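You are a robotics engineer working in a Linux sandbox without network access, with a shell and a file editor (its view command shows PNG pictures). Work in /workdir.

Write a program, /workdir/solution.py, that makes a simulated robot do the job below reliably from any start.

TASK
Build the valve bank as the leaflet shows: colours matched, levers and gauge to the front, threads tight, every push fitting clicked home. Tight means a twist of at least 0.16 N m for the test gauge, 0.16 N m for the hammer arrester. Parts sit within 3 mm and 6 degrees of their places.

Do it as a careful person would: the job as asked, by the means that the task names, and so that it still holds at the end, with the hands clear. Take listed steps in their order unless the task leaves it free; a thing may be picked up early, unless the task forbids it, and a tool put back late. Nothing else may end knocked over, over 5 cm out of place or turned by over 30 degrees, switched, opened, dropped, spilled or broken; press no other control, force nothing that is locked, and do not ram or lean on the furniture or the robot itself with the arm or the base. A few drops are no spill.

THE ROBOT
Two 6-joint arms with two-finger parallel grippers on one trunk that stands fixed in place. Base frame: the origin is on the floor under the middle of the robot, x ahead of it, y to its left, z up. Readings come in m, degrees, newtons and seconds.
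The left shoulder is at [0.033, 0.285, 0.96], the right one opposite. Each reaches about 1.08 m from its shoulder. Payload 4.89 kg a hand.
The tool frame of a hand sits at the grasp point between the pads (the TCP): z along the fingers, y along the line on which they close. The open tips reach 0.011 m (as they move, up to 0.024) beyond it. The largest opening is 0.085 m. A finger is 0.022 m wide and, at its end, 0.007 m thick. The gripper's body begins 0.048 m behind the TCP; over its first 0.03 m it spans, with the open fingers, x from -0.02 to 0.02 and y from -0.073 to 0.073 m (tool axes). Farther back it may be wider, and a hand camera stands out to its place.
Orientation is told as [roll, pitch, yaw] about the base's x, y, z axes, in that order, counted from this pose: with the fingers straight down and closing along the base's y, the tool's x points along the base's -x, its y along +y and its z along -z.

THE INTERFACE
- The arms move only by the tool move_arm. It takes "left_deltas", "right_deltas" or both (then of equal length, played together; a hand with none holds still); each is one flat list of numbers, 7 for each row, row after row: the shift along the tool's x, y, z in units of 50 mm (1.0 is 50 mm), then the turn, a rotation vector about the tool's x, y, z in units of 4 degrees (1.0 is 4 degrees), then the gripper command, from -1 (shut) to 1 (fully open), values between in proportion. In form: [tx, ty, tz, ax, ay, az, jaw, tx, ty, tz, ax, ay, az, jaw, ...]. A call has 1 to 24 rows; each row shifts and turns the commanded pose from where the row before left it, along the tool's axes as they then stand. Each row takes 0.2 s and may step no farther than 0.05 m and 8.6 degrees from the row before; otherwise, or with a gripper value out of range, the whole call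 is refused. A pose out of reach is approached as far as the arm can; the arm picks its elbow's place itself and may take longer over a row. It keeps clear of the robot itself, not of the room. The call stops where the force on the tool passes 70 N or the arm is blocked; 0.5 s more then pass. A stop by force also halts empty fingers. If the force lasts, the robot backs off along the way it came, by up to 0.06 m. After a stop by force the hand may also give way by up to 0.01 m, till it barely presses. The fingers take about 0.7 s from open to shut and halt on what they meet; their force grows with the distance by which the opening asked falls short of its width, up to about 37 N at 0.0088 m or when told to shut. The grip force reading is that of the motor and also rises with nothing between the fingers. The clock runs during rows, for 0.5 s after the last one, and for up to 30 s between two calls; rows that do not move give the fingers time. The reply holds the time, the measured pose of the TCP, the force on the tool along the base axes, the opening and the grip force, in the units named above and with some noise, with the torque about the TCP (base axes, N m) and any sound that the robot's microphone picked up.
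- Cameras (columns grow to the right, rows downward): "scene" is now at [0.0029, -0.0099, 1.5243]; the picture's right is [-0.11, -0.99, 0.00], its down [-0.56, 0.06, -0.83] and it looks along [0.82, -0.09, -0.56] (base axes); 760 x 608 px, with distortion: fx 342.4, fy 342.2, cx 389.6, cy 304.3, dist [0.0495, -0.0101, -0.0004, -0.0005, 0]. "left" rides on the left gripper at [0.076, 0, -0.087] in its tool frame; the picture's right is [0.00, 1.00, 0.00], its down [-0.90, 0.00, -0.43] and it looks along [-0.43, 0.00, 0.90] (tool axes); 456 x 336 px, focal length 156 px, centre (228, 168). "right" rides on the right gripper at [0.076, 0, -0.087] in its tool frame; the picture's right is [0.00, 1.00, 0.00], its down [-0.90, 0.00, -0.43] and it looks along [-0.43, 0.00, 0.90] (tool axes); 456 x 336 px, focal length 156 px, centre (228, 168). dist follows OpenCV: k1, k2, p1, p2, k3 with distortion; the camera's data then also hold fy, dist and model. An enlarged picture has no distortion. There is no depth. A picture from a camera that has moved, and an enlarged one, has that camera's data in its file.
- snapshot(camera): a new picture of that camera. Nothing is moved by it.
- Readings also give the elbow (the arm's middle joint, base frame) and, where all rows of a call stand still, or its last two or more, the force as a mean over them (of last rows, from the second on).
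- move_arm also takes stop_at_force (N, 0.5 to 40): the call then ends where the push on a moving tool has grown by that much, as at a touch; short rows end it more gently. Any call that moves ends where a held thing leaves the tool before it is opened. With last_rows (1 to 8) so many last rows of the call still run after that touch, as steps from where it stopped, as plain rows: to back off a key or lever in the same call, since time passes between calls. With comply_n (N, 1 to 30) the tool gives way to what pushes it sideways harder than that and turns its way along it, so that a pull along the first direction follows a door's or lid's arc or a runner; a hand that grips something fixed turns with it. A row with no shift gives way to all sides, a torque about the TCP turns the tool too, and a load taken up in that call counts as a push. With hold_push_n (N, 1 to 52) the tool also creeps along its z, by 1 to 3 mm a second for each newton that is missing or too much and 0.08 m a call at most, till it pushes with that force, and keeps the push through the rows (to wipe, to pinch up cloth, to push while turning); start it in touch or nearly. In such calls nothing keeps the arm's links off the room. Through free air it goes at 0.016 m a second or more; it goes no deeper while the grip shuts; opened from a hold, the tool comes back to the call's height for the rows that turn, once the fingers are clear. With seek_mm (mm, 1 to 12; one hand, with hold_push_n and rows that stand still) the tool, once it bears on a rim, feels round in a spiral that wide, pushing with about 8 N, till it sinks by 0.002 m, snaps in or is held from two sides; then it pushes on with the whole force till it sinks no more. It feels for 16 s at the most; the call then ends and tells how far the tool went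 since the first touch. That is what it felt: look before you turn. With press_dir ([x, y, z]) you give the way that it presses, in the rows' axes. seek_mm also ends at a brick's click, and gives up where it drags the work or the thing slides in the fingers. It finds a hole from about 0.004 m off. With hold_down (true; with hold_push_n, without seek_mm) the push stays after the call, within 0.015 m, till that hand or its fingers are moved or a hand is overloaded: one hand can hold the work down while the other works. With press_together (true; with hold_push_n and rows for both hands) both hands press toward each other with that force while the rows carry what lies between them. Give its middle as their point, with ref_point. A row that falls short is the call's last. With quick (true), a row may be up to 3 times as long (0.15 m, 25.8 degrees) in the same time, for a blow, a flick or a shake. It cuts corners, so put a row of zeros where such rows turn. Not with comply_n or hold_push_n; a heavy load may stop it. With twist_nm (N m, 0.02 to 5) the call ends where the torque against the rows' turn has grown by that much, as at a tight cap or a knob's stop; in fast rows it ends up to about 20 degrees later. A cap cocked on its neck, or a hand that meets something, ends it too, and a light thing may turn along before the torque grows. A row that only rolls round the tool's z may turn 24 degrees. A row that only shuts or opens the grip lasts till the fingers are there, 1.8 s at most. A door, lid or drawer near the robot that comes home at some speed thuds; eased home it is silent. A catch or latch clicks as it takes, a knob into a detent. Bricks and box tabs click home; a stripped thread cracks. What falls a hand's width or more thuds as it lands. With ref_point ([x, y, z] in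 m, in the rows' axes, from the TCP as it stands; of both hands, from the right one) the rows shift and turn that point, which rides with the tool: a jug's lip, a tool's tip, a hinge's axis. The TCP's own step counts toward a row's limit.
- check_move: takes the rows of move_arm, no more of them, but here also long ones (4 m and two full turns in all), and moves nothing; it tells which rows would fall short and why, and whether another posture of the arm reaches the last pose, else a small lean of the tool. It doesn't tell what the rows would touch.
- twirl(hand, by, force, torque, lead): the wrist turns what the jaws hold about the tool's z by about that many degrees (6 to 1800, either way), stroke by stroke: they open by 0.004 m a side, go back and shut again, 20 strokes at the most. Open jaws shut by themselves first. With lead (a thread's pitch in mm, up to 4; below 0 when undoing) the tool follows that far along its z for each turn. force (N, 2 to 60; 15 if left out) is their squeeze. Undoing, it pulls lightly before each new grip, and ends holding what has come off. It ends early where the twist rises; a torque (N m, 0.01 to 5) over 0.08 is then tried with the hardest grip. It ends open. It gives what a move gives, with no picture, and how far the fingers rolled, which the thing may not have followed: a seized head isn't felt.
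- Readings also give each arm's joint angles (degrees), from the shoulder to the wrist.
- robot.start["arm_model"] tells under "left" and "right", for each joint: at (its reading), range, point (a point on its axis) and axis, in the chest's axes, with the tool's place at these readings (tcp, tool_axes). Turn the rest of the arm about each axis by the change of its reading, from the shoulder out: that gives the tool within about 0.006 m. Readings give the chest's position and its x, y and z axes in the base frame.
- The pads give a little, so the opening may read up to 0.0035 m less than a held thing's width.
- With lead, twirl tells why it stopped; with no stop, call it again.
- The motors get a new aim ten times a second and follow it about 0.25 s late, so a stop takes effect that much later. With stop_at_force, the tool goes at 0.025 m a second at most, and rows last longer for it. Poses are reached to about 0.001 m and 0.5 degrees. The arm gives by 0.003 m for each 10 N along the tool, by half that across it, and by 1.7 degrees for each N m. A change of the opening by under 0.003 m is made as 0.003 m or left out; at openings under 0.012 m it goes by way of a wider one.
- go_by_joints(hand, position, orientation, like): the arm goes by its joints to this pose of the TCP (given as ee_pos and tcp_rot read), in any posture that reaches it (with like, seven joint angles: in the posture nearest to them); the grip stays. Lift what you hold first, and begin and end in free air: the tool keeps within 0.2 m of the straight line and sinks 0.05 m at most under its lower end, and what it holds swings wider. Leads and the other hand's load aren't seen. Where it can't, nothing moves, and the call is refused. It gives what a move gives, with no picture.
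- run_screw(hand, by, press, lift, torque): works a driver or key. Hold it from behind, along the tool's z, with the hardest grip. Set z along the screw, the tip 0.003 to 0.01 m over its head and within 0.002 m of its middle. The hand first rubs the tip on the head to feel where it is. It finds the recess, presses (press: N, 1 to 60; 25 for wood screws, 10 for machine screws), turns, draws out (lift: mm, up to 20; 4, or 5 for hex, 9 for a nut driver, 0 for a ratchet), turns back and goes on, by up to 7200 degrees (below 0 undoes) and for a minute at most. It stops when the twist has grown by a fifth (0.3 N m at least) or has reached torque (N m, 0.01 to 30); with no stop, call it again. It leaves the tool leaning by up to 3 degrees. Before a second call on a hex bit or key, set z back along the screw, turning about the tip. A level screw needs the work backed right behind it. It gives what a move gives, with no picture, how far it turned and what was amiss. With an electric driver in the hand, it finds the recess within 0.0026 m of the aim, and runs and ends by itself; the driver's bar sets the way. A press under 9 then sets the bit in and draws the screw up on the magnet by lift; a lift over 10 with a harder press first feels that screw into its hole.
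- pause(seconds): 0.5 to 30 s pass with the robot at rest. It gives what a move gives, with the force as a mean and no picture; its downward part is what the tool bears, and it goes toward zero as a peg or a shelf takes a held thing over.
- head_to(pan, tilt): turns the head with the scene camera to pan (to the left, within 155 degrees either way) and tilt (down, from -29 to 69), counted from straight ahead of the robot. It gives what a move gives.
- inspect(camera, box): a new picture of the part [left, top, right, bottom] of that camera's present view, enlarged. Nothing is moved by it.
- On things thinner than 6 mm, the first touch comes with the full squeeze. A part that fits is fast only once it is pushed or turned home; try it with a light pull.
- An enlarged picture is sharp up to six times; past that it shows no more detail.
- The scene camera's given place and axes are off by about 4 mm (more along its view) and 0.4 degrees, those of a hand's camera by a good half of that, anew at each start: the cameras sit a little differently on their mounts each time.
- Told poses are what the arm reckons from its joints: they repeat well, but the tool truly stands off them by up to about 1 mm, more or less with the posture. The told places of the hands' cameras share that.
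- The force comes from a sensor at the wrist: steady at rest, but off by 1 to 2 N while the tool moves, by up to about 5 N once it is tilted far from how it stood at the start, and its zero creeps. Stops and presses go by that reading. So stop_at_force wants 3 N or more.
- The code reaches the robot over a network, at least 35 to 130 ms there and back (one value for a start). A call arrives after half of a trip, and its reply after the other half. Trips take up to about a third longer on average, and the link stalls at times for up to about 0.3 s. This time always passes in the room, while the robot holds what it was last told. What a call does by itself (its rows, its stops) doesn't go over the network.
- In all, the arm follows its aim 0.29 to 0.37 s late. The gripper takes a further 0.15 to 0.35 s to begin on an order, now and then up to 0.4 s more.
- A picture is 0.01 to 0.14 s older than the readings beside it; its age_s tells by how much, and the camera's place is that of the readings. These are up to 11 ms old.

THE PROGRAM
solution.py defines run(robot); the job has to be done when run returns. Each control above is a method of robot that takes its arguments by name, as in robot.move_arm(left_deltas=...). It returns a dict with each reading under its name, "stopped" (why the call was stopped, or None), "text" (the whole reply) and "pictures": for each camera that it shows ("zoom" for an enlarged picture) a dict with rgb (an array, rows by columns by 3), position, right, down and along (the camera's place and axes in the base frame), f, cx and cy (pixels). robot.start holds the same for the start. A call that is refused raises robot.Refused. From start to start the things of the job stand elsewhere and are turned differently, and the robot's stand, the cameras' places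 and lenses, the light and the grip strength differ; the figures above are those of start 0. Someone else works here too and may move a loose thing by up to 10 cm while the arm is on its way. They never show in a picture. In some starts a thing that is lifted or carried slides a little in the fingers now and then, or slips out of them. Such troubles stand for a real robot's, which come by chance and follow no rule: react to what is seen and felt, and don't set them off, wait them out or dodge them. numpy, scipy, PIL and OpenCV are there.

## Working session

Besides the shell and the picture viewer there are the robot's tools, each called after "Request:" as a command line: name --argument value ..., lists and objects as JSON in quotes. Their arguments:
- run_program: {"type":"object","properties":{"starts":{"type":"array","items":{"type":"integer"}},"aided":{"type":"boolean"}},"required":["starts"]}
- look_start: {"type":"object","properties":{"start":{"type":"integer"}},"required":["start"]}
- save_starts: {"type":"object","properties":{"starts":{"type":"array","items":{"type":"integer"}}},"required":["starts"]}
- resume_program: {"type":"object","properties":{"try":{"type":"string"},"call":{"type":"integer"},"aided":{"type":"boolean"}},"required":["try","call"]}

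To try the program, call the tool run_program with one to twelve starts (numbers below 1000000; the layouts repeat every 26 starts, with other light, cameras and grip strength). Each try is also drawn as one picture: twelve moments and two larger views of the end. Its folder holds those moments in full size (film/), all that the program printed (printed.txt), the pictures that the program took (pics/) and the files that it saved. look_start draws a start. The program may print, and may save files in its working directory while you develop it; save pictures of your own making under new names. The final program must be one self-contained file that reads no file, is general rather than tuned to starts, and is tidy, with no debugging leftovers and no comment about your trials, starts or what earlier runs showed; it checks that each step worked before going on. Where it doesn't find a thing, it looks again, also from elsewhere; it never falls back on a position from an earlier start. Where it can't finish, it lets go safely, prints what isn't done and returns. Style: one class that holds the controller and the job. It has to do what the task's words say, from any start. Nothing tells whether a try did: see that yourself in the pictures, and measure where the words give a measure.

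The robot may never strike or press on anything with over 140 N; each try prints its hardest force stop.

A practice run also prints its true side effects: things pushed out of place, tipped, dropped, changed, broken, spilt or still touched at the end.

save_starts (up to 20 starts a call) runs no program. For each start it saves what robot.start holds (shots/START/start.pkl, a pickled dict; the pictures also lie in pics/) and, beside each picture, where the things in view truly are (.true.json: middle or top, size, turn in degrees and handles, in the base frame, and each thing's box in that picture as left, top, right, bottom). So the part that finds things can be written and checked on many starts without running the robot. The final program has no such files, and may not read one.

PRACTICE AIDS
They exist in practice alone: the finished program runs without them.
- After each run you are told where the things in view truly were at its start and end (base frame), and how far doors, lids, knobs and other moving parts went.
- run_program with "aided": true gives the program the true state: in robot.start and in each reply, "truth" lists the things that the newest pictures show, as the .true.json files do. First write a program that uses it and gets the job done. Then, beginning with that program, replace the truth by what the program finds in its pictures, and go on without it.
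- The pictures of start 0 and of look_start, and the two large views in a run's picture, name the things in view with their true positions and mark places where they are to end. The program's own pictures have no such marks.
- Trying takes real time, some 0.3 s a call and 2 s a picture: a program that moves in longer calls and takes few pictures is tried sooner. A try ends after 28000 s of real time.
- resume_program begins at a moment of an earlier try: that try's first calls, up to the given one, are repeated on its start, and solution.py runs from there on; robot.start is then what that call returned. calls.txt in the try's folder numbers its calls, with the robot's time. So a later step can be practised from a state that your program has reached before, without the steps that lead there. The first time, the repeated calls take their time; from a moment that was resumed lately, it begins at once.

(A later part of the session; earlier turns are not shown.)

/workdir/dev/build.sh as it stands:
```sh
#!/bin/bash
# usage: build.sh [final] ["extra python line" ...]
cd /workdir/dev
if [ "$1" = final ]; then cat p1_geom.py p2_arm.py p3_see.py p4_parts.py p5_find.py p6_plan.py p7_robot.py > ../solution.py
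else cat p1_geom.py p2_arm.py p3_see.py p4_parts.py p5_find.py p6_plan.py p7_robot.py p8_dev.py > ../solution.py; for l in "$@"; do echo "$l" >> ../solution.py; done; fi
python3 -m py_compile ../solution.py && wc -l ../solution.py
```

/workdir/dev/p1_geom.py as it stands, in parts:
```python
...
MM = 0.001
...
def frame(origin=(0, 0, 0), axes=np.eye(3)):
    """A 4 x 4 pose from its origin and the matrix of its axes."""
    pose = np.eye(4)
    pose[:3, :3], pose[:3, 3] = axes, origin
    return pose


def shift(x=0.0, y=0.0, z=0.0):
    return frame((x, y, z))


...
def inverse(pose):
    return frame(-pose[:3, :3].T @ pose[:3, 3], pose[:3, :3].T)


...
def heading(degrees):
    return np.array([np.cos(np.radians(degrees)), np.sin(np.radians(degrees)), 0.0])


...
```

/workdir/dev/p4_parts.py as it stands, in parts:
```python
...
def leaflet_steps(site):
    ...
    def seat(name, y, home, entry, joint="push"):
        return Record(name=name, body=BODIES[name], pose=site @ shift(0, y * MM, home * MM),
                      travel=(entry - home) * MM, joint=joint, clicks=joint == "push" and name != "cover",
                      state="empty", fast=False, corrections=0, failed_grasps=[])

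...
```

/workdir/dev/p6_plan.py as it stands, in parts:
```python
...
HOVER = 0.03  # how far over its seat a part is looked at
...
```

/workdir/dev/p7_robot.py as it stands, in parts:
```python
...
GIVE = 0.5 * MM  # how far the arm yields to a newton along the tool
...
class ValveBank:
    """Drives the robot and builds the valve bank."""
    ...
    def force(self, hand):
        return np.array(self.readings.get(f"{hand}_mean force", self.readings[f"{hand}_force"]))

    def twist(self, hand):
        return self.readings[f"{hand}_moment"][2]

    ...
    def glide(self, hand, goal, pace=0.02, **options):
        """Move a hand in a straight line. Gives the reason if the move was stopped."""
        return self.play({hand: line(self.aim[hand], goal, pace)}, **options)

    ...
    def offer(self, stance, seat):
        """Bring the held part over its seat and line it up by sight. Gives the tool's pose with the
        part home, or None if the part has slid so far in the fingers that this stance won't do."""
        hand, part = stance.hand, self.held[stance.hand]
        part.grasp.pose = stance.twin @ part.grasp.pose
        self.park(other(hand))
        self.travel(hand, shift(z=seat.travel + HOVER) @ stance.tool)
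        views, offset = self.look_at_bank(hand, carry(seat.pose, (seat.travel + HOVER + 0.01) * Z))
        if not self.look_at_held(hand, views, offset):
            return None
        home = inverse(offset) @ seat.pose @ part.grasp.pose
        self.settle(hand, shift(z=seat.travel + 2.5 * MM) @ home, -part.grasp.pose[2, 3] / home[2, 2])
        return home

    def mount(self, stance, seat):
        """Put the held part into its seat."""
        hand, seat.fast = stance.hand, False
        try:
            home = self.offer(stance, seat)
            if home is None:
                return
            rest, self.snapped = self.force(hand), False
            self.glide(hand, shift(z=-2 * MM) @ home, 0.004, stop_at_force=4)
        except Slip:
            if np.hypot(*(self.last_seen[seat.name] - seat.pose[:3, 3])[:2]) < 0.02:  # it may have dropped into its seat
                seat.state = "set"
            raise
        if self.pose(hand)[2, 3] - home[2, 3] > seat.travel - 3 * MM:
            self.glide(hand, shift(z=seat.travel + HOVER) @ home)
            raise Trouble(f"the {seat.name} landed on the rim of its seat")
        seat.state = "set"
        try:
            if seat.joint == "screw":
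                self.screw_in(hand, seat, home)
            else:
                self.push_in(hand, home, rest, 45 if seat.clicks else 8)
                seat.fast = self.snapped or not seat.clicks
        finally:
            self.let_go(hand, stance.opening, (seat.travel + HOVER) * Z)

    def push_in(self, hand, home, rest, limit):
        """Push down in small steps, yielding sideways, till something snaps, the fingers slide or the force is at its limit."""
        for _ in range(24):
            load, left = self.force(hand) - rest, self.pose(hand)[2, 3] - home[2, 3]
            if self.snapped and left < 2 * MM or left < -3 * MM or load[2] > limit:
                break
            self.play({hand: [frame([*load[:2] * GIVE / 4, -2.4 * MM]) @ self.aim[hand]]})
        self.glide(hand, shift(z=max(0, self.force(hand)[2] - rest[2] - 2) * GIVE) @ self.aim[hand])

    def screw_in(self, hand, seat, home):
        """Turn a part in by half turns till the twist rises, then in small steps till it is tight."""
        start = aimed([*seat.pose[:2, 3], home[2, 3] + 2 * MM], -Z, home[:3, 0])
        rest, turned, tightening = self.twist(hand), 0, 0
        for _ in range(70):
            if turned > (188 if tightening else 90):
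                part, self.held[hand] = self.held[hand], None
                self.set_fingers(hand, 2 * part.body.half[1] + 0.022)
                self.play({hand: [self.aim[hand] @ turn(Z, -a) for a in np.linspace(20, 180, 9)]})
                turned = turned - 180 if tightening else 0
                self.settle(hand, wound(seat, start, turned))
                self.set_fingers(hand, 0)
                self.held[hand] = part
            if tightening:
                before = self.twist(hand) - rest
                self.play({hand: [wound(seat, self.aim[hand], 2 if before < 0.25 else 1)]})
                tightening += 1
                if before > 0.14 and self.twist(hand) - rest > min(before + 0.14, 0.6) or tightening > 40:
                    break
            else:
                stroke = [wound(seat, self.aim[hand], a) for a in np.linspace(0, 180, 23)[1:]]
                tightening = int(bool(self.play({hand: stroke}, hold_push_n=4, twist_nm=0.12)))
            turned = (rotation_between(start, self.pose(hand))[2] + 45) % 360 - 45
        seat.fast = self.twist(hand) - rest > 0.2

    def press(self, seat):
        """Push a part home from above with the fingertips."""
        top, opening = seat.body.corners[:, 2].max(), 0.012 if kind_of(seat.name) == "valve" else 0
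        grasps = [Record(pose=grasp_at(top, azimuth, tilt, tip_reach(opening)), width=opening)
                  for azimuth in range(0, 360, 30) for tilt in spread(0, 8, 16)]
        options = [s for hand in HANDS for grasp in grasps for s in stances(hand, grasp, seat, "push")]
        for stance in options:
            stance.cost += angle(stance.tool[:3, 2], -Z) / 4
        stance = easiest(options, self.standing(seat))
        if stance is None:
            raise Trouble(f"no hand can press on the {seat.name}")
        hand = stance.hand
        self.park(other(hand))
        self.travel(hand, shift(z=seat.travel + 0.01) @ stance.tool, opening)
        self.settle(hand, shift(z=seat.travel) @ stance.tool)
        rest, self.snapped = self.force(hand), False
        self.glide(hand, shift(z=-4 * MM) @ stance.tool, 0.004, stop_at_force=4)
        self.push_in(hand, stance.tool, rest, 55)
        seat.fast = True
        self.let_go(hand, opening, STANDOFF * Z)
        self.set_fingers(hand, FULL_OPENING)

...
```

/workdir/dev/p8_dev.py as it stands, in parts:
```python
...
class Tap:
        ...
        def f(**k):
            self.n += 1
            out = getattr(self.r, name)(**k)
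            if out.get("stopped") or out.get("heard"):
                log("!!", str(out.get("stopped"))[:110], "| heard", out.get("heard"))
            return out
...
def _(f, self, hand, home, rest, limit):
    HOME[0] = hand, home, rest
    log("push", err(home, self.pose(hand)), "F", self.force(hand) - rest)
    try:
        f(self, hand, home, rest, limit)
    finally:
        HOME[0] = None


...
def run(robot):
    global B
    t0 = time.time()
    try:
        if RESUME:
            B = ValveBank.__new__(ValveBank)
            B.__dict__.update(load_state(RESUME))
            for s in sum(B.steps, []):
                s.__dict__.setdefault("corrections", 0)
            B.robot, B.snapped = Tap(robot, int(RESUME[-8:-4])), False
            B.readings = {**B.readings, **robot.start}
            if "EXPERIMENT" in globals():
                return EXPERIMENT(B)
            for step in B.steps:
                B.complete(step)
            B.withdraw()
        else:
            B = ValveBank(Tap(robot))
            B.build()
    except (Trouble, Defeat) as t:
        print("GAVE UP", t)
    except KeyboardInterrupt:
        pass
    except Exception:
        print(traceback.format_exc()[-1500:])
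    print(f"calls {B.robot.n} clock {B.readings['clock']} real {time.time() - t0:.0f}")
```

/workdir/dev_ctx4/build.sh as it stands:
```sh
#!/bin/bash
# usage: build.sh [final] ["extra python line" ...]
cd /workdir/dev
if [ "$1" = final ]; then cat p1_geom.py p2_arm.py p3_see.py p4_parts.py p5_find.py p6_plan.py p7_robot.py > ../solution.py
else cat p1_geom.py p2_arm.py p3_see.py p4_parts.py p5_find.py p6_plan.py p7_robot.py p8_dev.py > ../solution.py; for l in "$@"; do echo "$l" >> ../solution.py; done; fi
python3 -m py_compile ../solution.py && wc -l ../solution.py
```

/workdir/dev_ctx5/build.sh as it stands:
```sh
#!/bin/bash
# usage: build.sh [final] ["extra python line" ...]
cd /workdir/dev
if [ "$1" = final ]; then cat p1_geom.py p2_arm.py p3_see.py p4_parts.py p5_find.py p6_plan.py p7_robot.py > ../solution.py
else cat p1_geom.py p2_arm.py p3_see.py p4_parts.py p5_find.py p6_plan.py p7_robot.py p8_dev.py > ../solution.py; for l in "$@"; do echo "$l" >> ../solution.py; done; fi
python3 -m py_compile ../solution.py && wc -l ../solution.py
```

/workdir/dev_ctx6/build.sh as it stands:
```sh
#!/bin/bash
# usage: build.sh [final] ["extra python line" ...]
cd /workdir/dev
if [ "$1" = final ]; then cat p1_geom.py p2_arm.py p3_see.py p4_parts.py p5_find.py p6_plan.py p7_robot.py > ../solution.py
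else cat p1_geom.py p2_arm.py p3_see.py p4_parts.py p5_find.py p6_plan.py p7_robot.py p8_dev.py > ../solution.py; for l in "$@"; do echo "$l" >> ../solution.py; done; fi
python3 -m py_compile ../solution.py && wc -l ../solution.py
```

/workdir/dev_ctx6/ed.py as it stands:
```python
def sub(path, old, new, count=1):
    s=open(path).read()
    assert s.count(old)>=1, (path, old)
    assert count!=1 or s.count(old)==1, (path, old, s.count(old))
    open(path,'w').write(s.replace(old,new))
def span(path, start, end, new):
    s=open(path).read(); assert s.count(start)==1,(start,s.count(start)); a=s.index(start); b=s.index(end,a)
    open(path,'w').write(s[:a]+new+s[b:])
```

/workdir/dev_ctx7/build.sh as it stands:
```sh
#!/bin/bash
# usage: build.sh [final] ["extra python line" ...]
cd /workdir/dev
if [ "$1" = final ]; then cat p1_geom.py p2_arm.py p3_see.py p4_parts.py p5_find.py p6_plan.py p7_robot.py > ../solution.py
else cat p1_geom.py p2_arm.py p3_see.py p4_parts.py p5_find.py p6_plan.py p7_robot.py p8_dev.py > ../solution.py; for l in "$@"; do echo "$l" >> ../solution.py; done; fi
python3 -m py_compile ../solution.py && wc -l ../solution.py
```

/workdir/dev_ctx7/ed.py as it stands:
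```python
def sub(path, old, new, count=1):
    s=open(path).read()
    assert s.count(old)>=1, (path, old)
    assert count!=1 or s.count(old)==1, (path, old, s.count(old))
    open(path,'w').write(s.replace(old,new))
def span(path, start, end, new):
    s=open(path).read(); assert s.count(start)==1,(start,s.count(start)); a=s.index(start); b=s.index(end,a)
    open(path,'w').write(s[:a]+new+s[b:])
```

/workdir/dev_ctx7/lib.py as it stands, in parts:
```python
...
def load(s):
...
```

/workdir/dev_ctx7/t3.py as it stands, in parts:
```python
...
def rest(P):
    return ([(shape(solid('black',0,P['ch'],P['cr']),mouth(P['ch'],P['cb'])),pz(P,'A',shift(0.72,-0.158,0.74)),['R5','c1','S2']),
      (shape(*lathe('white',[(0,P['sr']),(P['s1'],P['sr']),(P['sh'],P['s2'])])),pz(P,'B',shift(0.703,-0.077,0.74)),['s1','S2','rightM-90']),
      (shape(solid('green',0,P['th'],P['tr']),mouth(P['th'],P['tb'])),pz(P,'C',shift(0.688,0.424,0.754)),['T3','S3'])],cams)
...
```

```bash
cd /workdir/dev && cut -c1-175 ../runs/033_start125/log.txt | grep -v register | head -120
```

```text
[ 704 1264.9]  check stop@[820, 20, 903]t0
[ 706 1264.9]    check 2 0.84 d[-0.1  -2.04 -0.28] r[ 1.4   0.02 -0.  ]
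[ 711 1280.7]    check 4 0.80 d[-0.12 -2.07 -0.39] r[1.56 0.09 0.  ]
[ 711 1280.7]    set_right stop@[820, 20, 903]t0 @[819.8, 17.7, 889.1] z[0.0, -0.03, 1.0]
[ 714 1288.7]      pre 0.80 d[-0.    0.01 -0.01] r[ 0.06  0.06 -1.89]
[ 715 1290.8]      settled 1 d[0.38 0.22 0.3 ] r[-0.08 -0.   -0.1 ]
[ 717 1294.5]      shut 0.0244
[ 717 1294.5]      took d[ 0.63 -0.07  0.48] r[-0.08 -0.   -0.1 ] w 0.0244 g 43.6 F [-0.29 -0.44  0.74]
[ 720 1298.1]  check stop@[820, 20, 903]t0
[ 722 1298.1]    check 2 0.72 d[-0.02 -0.1  -0.07] r[0.02 0.24 0.  ]
[ 722 1298.1]  fetch stop@[820, -40, 903]t0
[ 722 1298.1]    find_missing stop
[ 722 1298.1]    examine [0.711, -0.123, 0.754]
[ 727 1314.0]      found (1s of 1) [stop@[711, -123, 754]t0 tr1.14]
[ 727 1314.0]    plan (0s) [<right w25 c0.4>]
[ 727 1314.0]    pick <right w25 c0.0 lean0 roll-4 op43> stop@[711, -123, 754]t0 tr1.14
[ 729 1318.7]      pre 0.81 d[-0.38  0.18  0.07] r[-0.02 -0.11  0.04]
[ 730 1320.0]      settled 1 d[-0.6  -0.58  0.21] r[ 0.03  0.16 -0.14]
[ 732 1324.2]      shut 0.0248
[ 732 1324.2]      took d[ 0.26 -0.54  0.71] r[ 0.03  0.16 -0.14] w 0.0248 g 43.8 F [ 0.26  0.56 -0.78]
[ 733 1325.9]  plan (0s) [<right w25 c0.3>]
[ 733 1325.9]  mount <right w25 c0.0 lean0 roll2 op43> stop@[820, -40, 903]t0
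[ 736 1331.1]    held 0.86 0.86 0.86 tool axes: d[ 0.76 -0.27  0.  ] r[ 0.26  0.03 -0.  ] w 0.0248
[ 739 1336.1]    settled 3 d[ 0.22  0.33 -0.19] r[ 0.14 -0.04  0.02]
[ 740 1336.1]    !! stopped in row 3 (right hand): the force on the tool changed by as much as was asked; the commanded pose now l | heard None
[ 741 1338.5]    TROUBLE the stop landed on the rim of its seat
[ 741 1338.5]  plan (0s) [<right w25 c0.3>]
[ 741 1338.5]  mount <right w25 c0.0 lean0 roll2 op43> stop@[820, -40, 903]t0
[ 744 1340.4]    held 0.84 0.85 0.84 tool axes: d[-0.11  0.05  0.11] r[0.12 0.02 0.  ] w 0.0248
[ 746 1344.2]    settled 2 d[-0.39 -0.06 -0.05] r[ 0.04 -0.15  0.02]
[ 747 1344.2]    !! stopped in row 6 (right hand): the force on the tool changed by as much as was asked; the commanded pose now l | heard None
[ 747 1346.4]    push d[-0.19  0.14  1.15] r[0.11 0.39 0.02] F [-0.1 -0.1  0.6]
[ 747 1346.4]    push_in right @[820.7, -40.1, 920.5] z[-0.0, 0.01, -1.0] [0.5, 0.7, -0.8] 5
[ 748 1347.3]        d[-0.19  0.14  1.05] r[0.04 0.26 0.02] F [-0.3 -0.2  4. ] M [-0.13, 0.12, 0.08] w 0.0248
[ 749 1348.3]        d[-0.19  0.14  0.95] r[0.06 0.17 0.02] F [-0.7 -0.4  8.9] M [-0.13, 0.18, 0.07] w 0.0248
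[ 750 1349.2]        d[-0.19  0.14  1.05] r[0.04 0.26 0.02] F [-0.4 -0.4  4.1] M [-0.1, 0.15, 0.07] w 0.0248
[ 752 1352.1]  check stop@[820, -40, 903]t0
[ 754 1352.1]    check 2 0.75 d[-0.09  0.1   1.5 ] r[0.07 0.15 0.  ]
[ 754 1352.1]    press stop@[820, -40, 903]t0
[ 756 1356.7]      settled 1 d[-0.35 -0.14  0.02] r[0.08 0.02 0.02]
[ 757 1356.7]      !! stopped in row 6 (right hand): the force on the tool changed by as much as was asked; the commanded pose now l | heard None
[ 757 1358.7]      push d[ 0.25 -0.14  0.72] r[0.08 0.02 0.02] F [0.  0.2 0.8]
[ 757 1358.7]      push_in right @[820.1, -40.3, 940.7] z[-0.0, 0.0, -1.0] [0.5, 0.4, -0.5] 55
[ 758 1359.7]          d[ 0.25 -0.14  0.62] r[ 0.11 -0.08  0.02] F [-0.3  0.2  5.4] M [-0.12, 0.09, 0.05] w 0.0
[ 759 1360.6]          d[ 0.35 -0.04  0.52] r[ 0.13 -0.18  0.02] F [-0.6  0.   9. ] M [-0.07, 0.09, 0.07] w 0.0
[ 760 1361.6]          d[0.45 0.06 0.42] r[ 0.13 -0.18  0.02] F [-1.5 -0.2 14. ] M [-0.16, 0.21, 0.05] w 0.0
[ 761 1362.5]          d[0.35 0.06 0.42] r[ 0.16 -0.27  0.02] F [-1.2 -0.2 15.6] M [-0.14, 0.17, 0.04] w 0.0
[ 762 1362.5]        !! None | heard snap
[ 762 1363.5]          d[-0.35  0.06 -0.58] r[ 0.16 -0.27  0.02] F [-1.2 -0.5 19.2] M [-0.13, 0.21, 0.03] w 0.0
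[ 763 1364.4]          d[-0.35 -0.04 -0.48] r[0.08 0.02 0.02] F [0.1 0.1 3.6] M [-0.1, 0.14, 0.05] w 0.0
[ 764 1365.4]      shut 0.0
[ 766 1368.7]  check stop@[820, -40, 903]t0
[ 768 1368.7]    check 2 0.82 d[-0.65  0.14  0.31] r[0.01 0.04 0.  ]
[ 768 1368.7]  fetch stop@[820, -100, 903]t0
[ 768 1368.7]    find_missing stop
[ 768 1368.7]    examine [1.001, -0.363, 0.754]
[ 772 1380.6]      found (0s of 1) [stop@[1001, -363, 754]t0 tr1.10]
[ 772 1380.6]    plan (0s) [<right w25 c0.8>]
[ 772 1380.6]    pick <right w25 c0.2 lean16 roll3 op43> stop@[1001, -363, 754]t0 tr1.10
[ 774 1385.2]      pre 0.89 d[-0.55  0.09  0.11] r[-0.08 -0.08 -0.11]
[ 775 1386.4]      settled 1 d[-0.25  0.06  0.53] r[0.01 0.13 0.26]
[ 777 1390.8]      shut 0.0248
[ 777 1390.8]      took d[-0.45  0.35  0.03] r[-0.03 -0.17 -0.14] w 0.0248 g 43.4 F [0.11 1.   0.4 ]
[ 778 1392.5]  plan (0s) [<right w25 c0.5>]
[ 778 1392.5]  mount <right w25 c0.2 lean16 roll-2 op43> stop@[820, -100, 903]t0
[ 782 1399.8]    held 0.78 0.78 0.77 tool axes: d[ 0.2  -0.26 -0.05] r[-0.06  0.11  0.02] w 0.0248
[ 783 1402.4]    settled 1 d[-0.32 -0.17 -0.76] r[-0.03 -0.11  0.09]
[ 784 1402.4]    !! stopped in row 6 (right hand): the force on the tool changed by as much as was asked; the commanded pose now l | heard None
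[ 784 1404.5]    push d[-0.12  0.23  1.24] r[-0.03 -0.11  0.09] F [-0.5  0.3  1. ]
[ 784 1404.5]    push_in right @[816.6, -100.9, 921.8] z[0.27, 0.07, -0.96] [0.7, 0.8, -0.4] 5
[ 785 1405.4]        d[-0.72  0.13  1.44] r[-0.   -0.21  0.09] F [-0.3  0.1  4.1] M [-0.15, 0.1, 0.02] w 0.0248
[ 786 1406.4]        d[-0.32  0.33  1.34] r[ 0.03 -0.3   0.09] F [-0.8 -0.1  9.1] M [-0.16, 0.12, 0.01] w 0.0248
[ 787 1407.3]        d[-0.22  0.33  1.44] r[-0.03 -0.11  0.09] F [-0.3  0.4  3.1] M [-0.2, 0.12, 0.0] w 0.0248
[ 789 1410.0]  check stop@[820, -100, 903]t0
[ 791 1410.0]    check 2 0.80 d[0.33 0.35 0.98] r[-0.17  0.35 -0.  ]
[ 791 1410.0]    press stop@[820, -100, 903]t0
[ 793 1415.0]      settled 1 d[0.16 0.36 0.64] r[-0.26  0.13 -0.28]
[ 794 1415.0]      !! stopped in row 6 (right hand): the force on the tool changed by as much as was asked; the commanded pose now l | heard None
[ 794 1417.0]      push d[-0.04  0.16  0.54] r[-0.26  0.13 -0.28] F [-0.3  0.   1.1]
[ 794 1417.0]      push_in right @[820.1, -100.3, 940.7] z[-0.0, 0.0, -1.0] [0.7, 0.5, -0.4] 55
[ 795 1418.0]          d[-0.04  0.16  0.44] r[-0.23  0.03 -0.28] F [-0.5 -0.1  5.4] M [-0.09, 0.17, 0.06] w 0.0
[ 796 1418.9]          d[-0.04  0.26  0.34] r[-0.21 -0.06 -0.28] F [-0.9 -0.6  9.1] M [-0.05, 0.18, 0.06] w 0.0
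[ 797 1419.8]          d[-0.04  0.26  0.24] r[-0.25 -0.28  0.12] F [-1.6 -0.6 12.7] M [-0.1, 0.23, 0.06] w 0.0
[ 798 1419.8]        !! None | heard snap
[ 798 1420.8]          d[-0.54  0.36 -0.56] r[-0.28 -0.19  0.22] F [-1.6 -0.9 16.3] M [-0.12, 0.33, 0.05] w 0.0
[ 799 1421.7]          d[-0.64  0.36 -0.46] r[-0.21 -0.06  0.22] F [-0.4 -0.2  3.9] M [-0.09, 0.18, 0.07] w 0.0
[ 800 1422.7]      shut 0.0
[ 802 1425.8]  check stop@[820, -100, 903]t0
[ 804 1425.8]    check 2 0.75 d[-0.02  0.27 -0.23] r[-0.08  0.39 -0.  ]
```

```bash
cd /workdir/dev && cat > /tmp/e.py <<'E'
from ed import *
sub('p4_parts.py','fast=False, corrections=0,','fast=False, misses=0, corrections=0,')
sub('p8_dev.py','s.__dict__.setdefault("corrections", 0)','s.__dict__.setdefault("corrections", 0), s.__dict__.setdefault("misses", 0)')
sub('p7_robot.py','''        home = inverse(offset) @ seat.pose @ part.grasp.pose
''','''        aside = min(seat.misses // 2, 1.3) * MM * heading(137 * seat.misses)  # after misses it feels round about
        home = inverse(offset) @ frame(aside) @ seat.pose @ part.grasp.pose
''')
sub('p7_robot.py','''            self.glide(hand, shift(z=seat.travel + HOVER) @ home)
''','''            seat.misses += 1
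            self.glide(hand, shift(z=seat.travel + HOVER) @ home)
''')
sub('p7_robot.py','''        """Push down in small steps, yielding sideways, till something snaps, the fingers slide or the force is at its limit."""''',
'''        """Push down in small steps, yielding sideways, till something snaps, the fingers slide or the force
        is at its limit. Gives the force that was reached."""''')
sub('p7_robot.py','''        self.glide(hand, shift(z=max(0, self.force(hand)[2] - rest[2] - 2) * GIVE) @ self.aim[hand])
''','''        self.glide(hand, shift(z=max(0, load[2] - 2) * GIVE) @ self.aim[hand])
        return load[2]
''')
sub('p7_robot.py','''        self.push_in(hand, stance.tool, rest, 55)
        seat.fast = True
''','''        seat.fast = self.push_in(hand, stance.tool, rest, 55) > 55 or self.snapped
''')
sub('p8_dev.py','''        f(self, hand, home, rest, limit)
''','''        return f(self, hand, home, rest, limit)
''')
E
./py /tmp/e.py; cat > x5.txt <<'E'
_si = ValveBank.screw_in
def _loose(self, hand, seat, home):
    _si(self, hand, seat, home)
    if not seat.corrections:
        seat.fast = False
ValveBank.screw_in = _loose
E
ls ../runs/030_start128/st | head -12 | tr '\n' ' '; grep -n "mount\|fetch" ../runs/030_start128/log.txt | head -4 | cut -c1-120
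```

```text
0019.pkl 0029.pkl 0038.pkl 0094.pkl 0096.pkl 0107.pkl 0120.pkl 0130.pkl 0183.pkl 0185.pkl 0196.pkl 0217.pkl 3:[  19   47.4]  fetch gauge@[821, 152, 823]t0
20:[  38   89.5]  mount <left w22 c0.3 lean0 roll100 op40> gauge@[821, 152, 823]t0
59:[  76  173.1]      !! stopped in row 21 (left hand): the torque grew by the amount asked; the commanded pose is now t
81:[  96  195.9]  fetch arrester@[820, -172, 834]t0
```

```bash
cd /workdir/dev && ./build.sh 'RESUME="/workdir/runs/030_start128/st/0038.pkl"' "$(cat x4.txt x5.txt)" 'ONLY="cover"'
```

```text
2192 ../solution.py
```

Request:
resume_program --try "030_start128" --call 38

```text
start 128: the program ran to its end; ended at 1033 s after 582 calls; force stops 0; side effects: none; picture: runs/034_start128/film.png
truly, at the start (base frame, m): collet cover middle [0.673, -0.372, 0.747], turned 179.0 degrees; collet cover middle [0.782, -0.377, 0.747], turned -96.0 degrees; collet cover middle [0.955, -0.019, 0.747], turned 100.0 degrees; collet cover middle [0.888, -0.069, 0.747], turned 3.0 degrees; red handled valve middle [0.848, 0.299, 0.782], turned -101.0 degrees; red line tube middle [0.803, 0.409, 0.791], turned -101.0 degrees; end stop middle [0.766, -0.472, 0.753], turned 134.0 degrees; blue handled valve middle [0.657, 0.322, 0.759], turned -154.0 degrees; blue line tube middle [0.941, 0.383, 0.791], turned -101.0 degrees; end stop middle [0.719, -0.126, 0.753], turned -75.0 degrees; green handled valve middle [0.917, 0.286, 0.782], turned -101.0 degrees; green line tube middle [0.734, 0.422, 0.791], turned -101.0 degrees; end stop middle [0.703, -0.299, 0.753], turned 145.0 degrees; yellow handled valve middle [0.779, 0.312, 0.782], turned -101.0 degrees; yellow line tube middle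 [0.872, 0.396, 0.791], turned -101.0 degrees; end stop middle [1.021, -0.223, 0.753], turned 76.0 degrees
truly, at the end (base frame, m): collet cover middle [0.673, -0.372, 0.747], turned 179.0 degrees; collet cover middle [0.783, -0.377, 0.747], turned -97.0 degrees; collet cover middle [0.955, -0.019, 0.747], turned 100.0 degrees; collet cover middle [0.888, -0.069, 0.747], turned 3.0 degrees; red handled valve middle [0.815, 0.08, 0.822], turned -90.0 degrees; red line tube middle [0.82, 0.08, 0.87], turned -119.0 degrees; end stop middle [0.766, -0.472, 0.753], turned 134.0 degrees; blue handled valve middle [0.815, 0.02, 0.822], turned -90.0 degrees; blue line tube middle [0.82, 0.02, 0.87], turned -126.0 degrees; end stop middle [0.719, -0.126, 0.753], turned -75.0 degrees; green handled valve middle [0.815, -0.04, 0.822], turned -90.0 degrees; green line tube middle [0.82, -0.04, 0.87], turned -148.0 degrees; end stop middle [0.703, -0.299, 0.753], turned 145.0 degrees; yellow handled valve middle [0.815, -0.1, 0.822], turned -90.0 degrees; yellow line tube middle [0.82, -0.1, 0.87], turned -140.0 degrees; end stop middle [1.021, -0.223, 0.753], turned 76.0 degrees
calls 620 clock 1033.2 real 1168
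```

```bash
cd /workdir/dev && L=../runs/034_start128/log.txt; awk '/set_right/{p=1} /fetch/{p=0} p' $L | grep -v register | cut -c1-150 | head -64; echo; grep -E "check [0-9]|press|set_right|held|TROUBLE|snap" $L | cut -c1-130 | tail -48
```

```text
[  96  195.3]    set_right gauge@[821, 152, 823]t0 @[820.5, 152.3, 787.4] z[-0.0, -0.0, 1.0]
[ 100  203.6]      pre 0.18 d[-0.58  0.7  -0.63] r[-0.45 -1.07 -0.7 ]
[ 101  204.8]      settled 1 d[ 0.22 -0.05 -0.46] r[-0.08  0.27 -0.04]
[ 103  208.2]      shut 0.022
[ 103  208.2]      took d[-0.14  0.13 -0.46] r[-0.08  0.37 -0.04] w 0.022 g 38.9 F [-1.23 -0.17  0.1 ]
[ 103  208.2]      screw d[-0.14  0.13 -0.46] r[-0.08  0.37 -0.04]
[ 103  208.2]      screw_in left gauge@[821, 152, 823]t0 @[820.3, 151.9, 854.3] z[0.0, 0.0, -1.0]
[ 104  208.2]        !! stopped in row 2 (left hand): the torque grew by the amount asked; the commanded pose is now the measured one | heard None
[ 104  209.1]          d[-0.14  0.23 -0.46] r[ 0.02  0.27 -0.54] F [-0.1  0.   0.5] M [0.08, 0.1, 0.02] w 0.022
[ 105  209.9]          d[-0.24  0.03 -0.56] r[-0.08  0.27 -0.84] F [ 0.8 -0.8 -0.3] M [0.08, 0.13, 0.79] w 0.0224
[ 106  210.7]          d[-0.24  0.13 -0.56] r[-0.08  0.27 -1.24] F [ 0.7 -1.  -0.2] M [0.07, 0.11, 1.19] w 0.0224
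[ 108  213.2]  check gauge@[821, 152, 823]t0
[ 110  213.2]    check 2 0.84 d[ 0.07 -0.13 -0.47] r[-0.08 -0.32 -0.4 ]
[ 231  412.8]    set_right arrester@[820, -172, 834]t0 @[820.5, -171.8, 787.2] z[-0.0, -0.0, 1.0]
[ 234  415.9]      pre 0.79 d[-0. -0. -0.] r[0.   0.02 1.19]
[ 235  417.1]      settled 1 d[0.19 0.02 0.13] r[-0.02  0.13 -0.08]
[ 237  421.1]      shut 0.0262
[ 237  421.1]      took d[ 0.01 -0.29  0.03] r[-0.02  0.13 -0.08] w 0.0262 g 38.3 F [-0.41  0.41  0.43]
[ 237  421.1]      screw d[ 0.01 -0.29  0.03] r[-0.02  0.13 -0.08]
[ 237  421.1]      screw_in right arrester@[820, -172, 834]t0 @[820.2, -171.3, 876.6] z[0.0, 0.0, -1.0]
[ 238  421.1]        !! stopped in row 2 (right hand): the torque grew by the amount asked; the commanded pose is now the measured one | heard None
[ 238  422.0]          d[0.61 0.51 0.03] r[-0.03 -0.1  -1.18] F [0.5 2.3 0.5] M [-0.01, -0.22, -0.29] w 0.0262
[ 239  422.8]          d[0.61 0.51 0.03] r[ 0.05 -0.15 -1.78] F [0.  3.  0.6] M [-0.02, -0.13, 0.32] w 0.0262
[ 240  423.6]          d[0.61 0.51 0.03] r[ 0.05 -0.15 -2.78] F [-0.1  3.1  0.8] M [-0.04, -0.16, 0.31] w 0.0262
[ 241  424.5]          d[0.71 0.51 0.03] r[ 0.05 -0.15 -3.68] F [0.  3.3 0.4] M [-0.06, -0.14, 0.3] w 0.0262
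[ 242  425.3]          d[0.71 0.51 0.03] r[ 0.13 -0.2  -4.28] F [0.1 2.8 0.6] M [0.04, -0.15, 0.51] w 0.0262
[ 244  427.8]  check arrester@[820, -172, 834]t0
[ 246  427.8]    check 2 0.82 d[ 0.04 -0.04 -0.51] r[-0.01 -0.17  0.  ]

[ 271  467.5]    check 2 0.85 d[-0.06 -0.05 12.46] r[0.12 0.3  0.03]
[ 275  476.7]    check 4 0.80 d[-0.19 -0.09 12.52] r[ 0.11  0.39 -0.07]
[ 275  476.7]    press red valve@[816, 80, 822]t0
[ 290  494.6]        !! None | heard snap
[ 296  500.0]    check 2 0.85 d[ 0.07 -0.03  0.04] r[ 0.03 -0.26  0.03]
[ 311  526.4]    held 0.75 0.75 0.72 tool axes: d[ 0.7   0.06 -0.44] r[-0.03 -0.05  0.97] w 0.0245
[ 322  537.3]    check 2 0.85 d[-0.5  -0.01  6.46] r[-0.03 -0.09  0.09]
[ 327  552.9]    check 4 0.81 d[-0.3  -0.03  6.2 ] r[0.03 0.17 0.33]
[ 327  552.9]    press green valve@[816, -40, 822]t0
[ 336  566.1]        !! None | heard snap
[ 342  571.7]    check 2 0.85 d[-0.12 -0.01  0.11] r[-0.48  0.02  0.22]
[ 357  604.9]    held 0.74 0.74 0.71 tool axes: d[ 0.38 -0.09  0.72] r[-0.05  0.14  0.14] w 0.0245
[ 366  614.0]    check 2 0.81 d[-0.19 -0.08 12.48] r[0.2  0.34 0.17]
[ 371  630.0]    check 4 0.82 d[-0.16 -0.12 12.4 ] r[0.2  0.49 0.22]
[ 371  630.0]    press yellow valve@[816, -100, 822]t0
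[ 387  648.7]        !! None | heard snap
[ 393  654.2]    check 2 0.82 d[-0.04 -0.13  0.02] r[-0.03  0.02 -0.1 ]
[ 409  696.7]    held 0.76 0.76 0.72 tool axes: d[ 1.49 -0.54 -0.22] r[-0.07  0.01 -0.28] w 0.0241
[ 421  719.1]    held 0.75 0.75 0.74 tool axes: d[-1.75  1.07  1.91] r[-0.03  0.13  0.07] w 0.0245
[ 430  728.6]    check 2 0.83 d[ 0.02 -0.06 11.07] r[0.15 0.34 0.07]
[ 435  744.5]    check 4 0.80 d[-0.07 -0.03 11.15] r[ 0.22  0.32 -0.08]
[ 435  744.5]    press blue valve@[816, 20, 822]t0
[ 447  760.1]        !! None | heard snap
[ 453  765.7]    check 2 0.85 d[-0.09 -0.03  0.08] r[ 0.12 -0.04  0.17]
[ 466  790.4]    held 0.86 0.86 0.85 tool axes: d[ 0.37 -0.32 -0.14] r[ 0.21 -0.21 -0.  ] w 0.0157
[ 475  799.4]    check 2 0.85 d[0.35 0.18 1.89] r[ 0.01 -0.29 -0.  ]
[ 479  809.3]    check 4 0.89 d[0.19 0.25 1.91] r[ 0.07 -0.16 -0.  ]
[ 479  809.3]    press red tube@[821, 80, 869]t0
[ 486  821.3]        !! None | heard snap
[ 492  827.2]    check 2 0.85 d[0.04 0.11 0.67] r[0.13 0.05 0.  ]
[ 506  852.8]    held 0.91 0.91 0.89 tool axes: d[-0.14 -0.24 -0.89] r[-0.01 -0.1   0.  ] w 0.0157
[ 515  861.8]    check 2 0.85 d[ 0.21 -0.23  1.93] r[ 0.13 -0.31 -0.  ]
[ 519  870.5]    check 4 0.87 d[ 0.12 -0.17  1.88] r[ 0.21 -0.19 -0.  ]
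[ 519  870.5]    press blue tube@[821, 20, 869]t0
[ 528  883.3]        !! None | heard snap
[ 534  889.0]    check 2 0.87 d[ 0.19 -0.05  0.69] r[ 0.12 -0.22 -0.  ]
[ 548  916.8]    held 0.88 0.89 0.87 tool axes: d[-0.62 -0.05 -0.54] r[ 0.07 -0.15 -0.01] w 0.0157
[ 557  925.8]    check 2 0.86 d[0.14 0.01 1.8 ] r[-0.15 -0.02  0.  ]
[ 562  940.8]    check 4 0.85 d[ 0.05 -0.03  2.03] r[-0.18  0.06 -0.  ]
[ 562  940.8]    press green tube@[821, -40, 869]t0
[ 570  952.4]        !! None | heard snap
[ 576  958.0]    check 2 0.87 d[0.47 0.13 0.41] r[-0.18  0.09 -0.  ]
[ 591  990.8]    held 0.84 0.85 0.82 tool axes: d[-0.3  -0.55 -1.29] r[ 0.18 -0.39 -0.05] w 0.015
[ 602 1001.9]    check 2 0.82 d[-0.43  0.29  1.86] r[-0.12  0.07 -0.  ]
[ 607 1016.8]    check 4 0.85 d[-0.08  0.28  1.92] r[-0.11 -0.08  0.  ]
[ 607 1016.8]    press yellow tube@[821, -100, 869]t0
[ 614 1027.7]        !! None | heard snap
[ 620 1033.2]    check 2 0.84 d[0.41 0.18 0.41] r[-0.08 -0.12  0.  ]
```

```bash
cd /workdir/dev && cat > /tmp/e.py <<'E'
from ed import *
sub('p7_robot.py','''                if before > 0.14 and self.twist(hand) - rest > min(before + 0.14, 0.6) or tightening > 40:''',
'''                if self.twist(hand) - rest > (before + 0.14 if 0.14 < before < 0.46 else 0.6) or tightening > 40:''')
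E
./py /tmp/e.py; ./build.sh
```

```text
2180 ../solution.py
```

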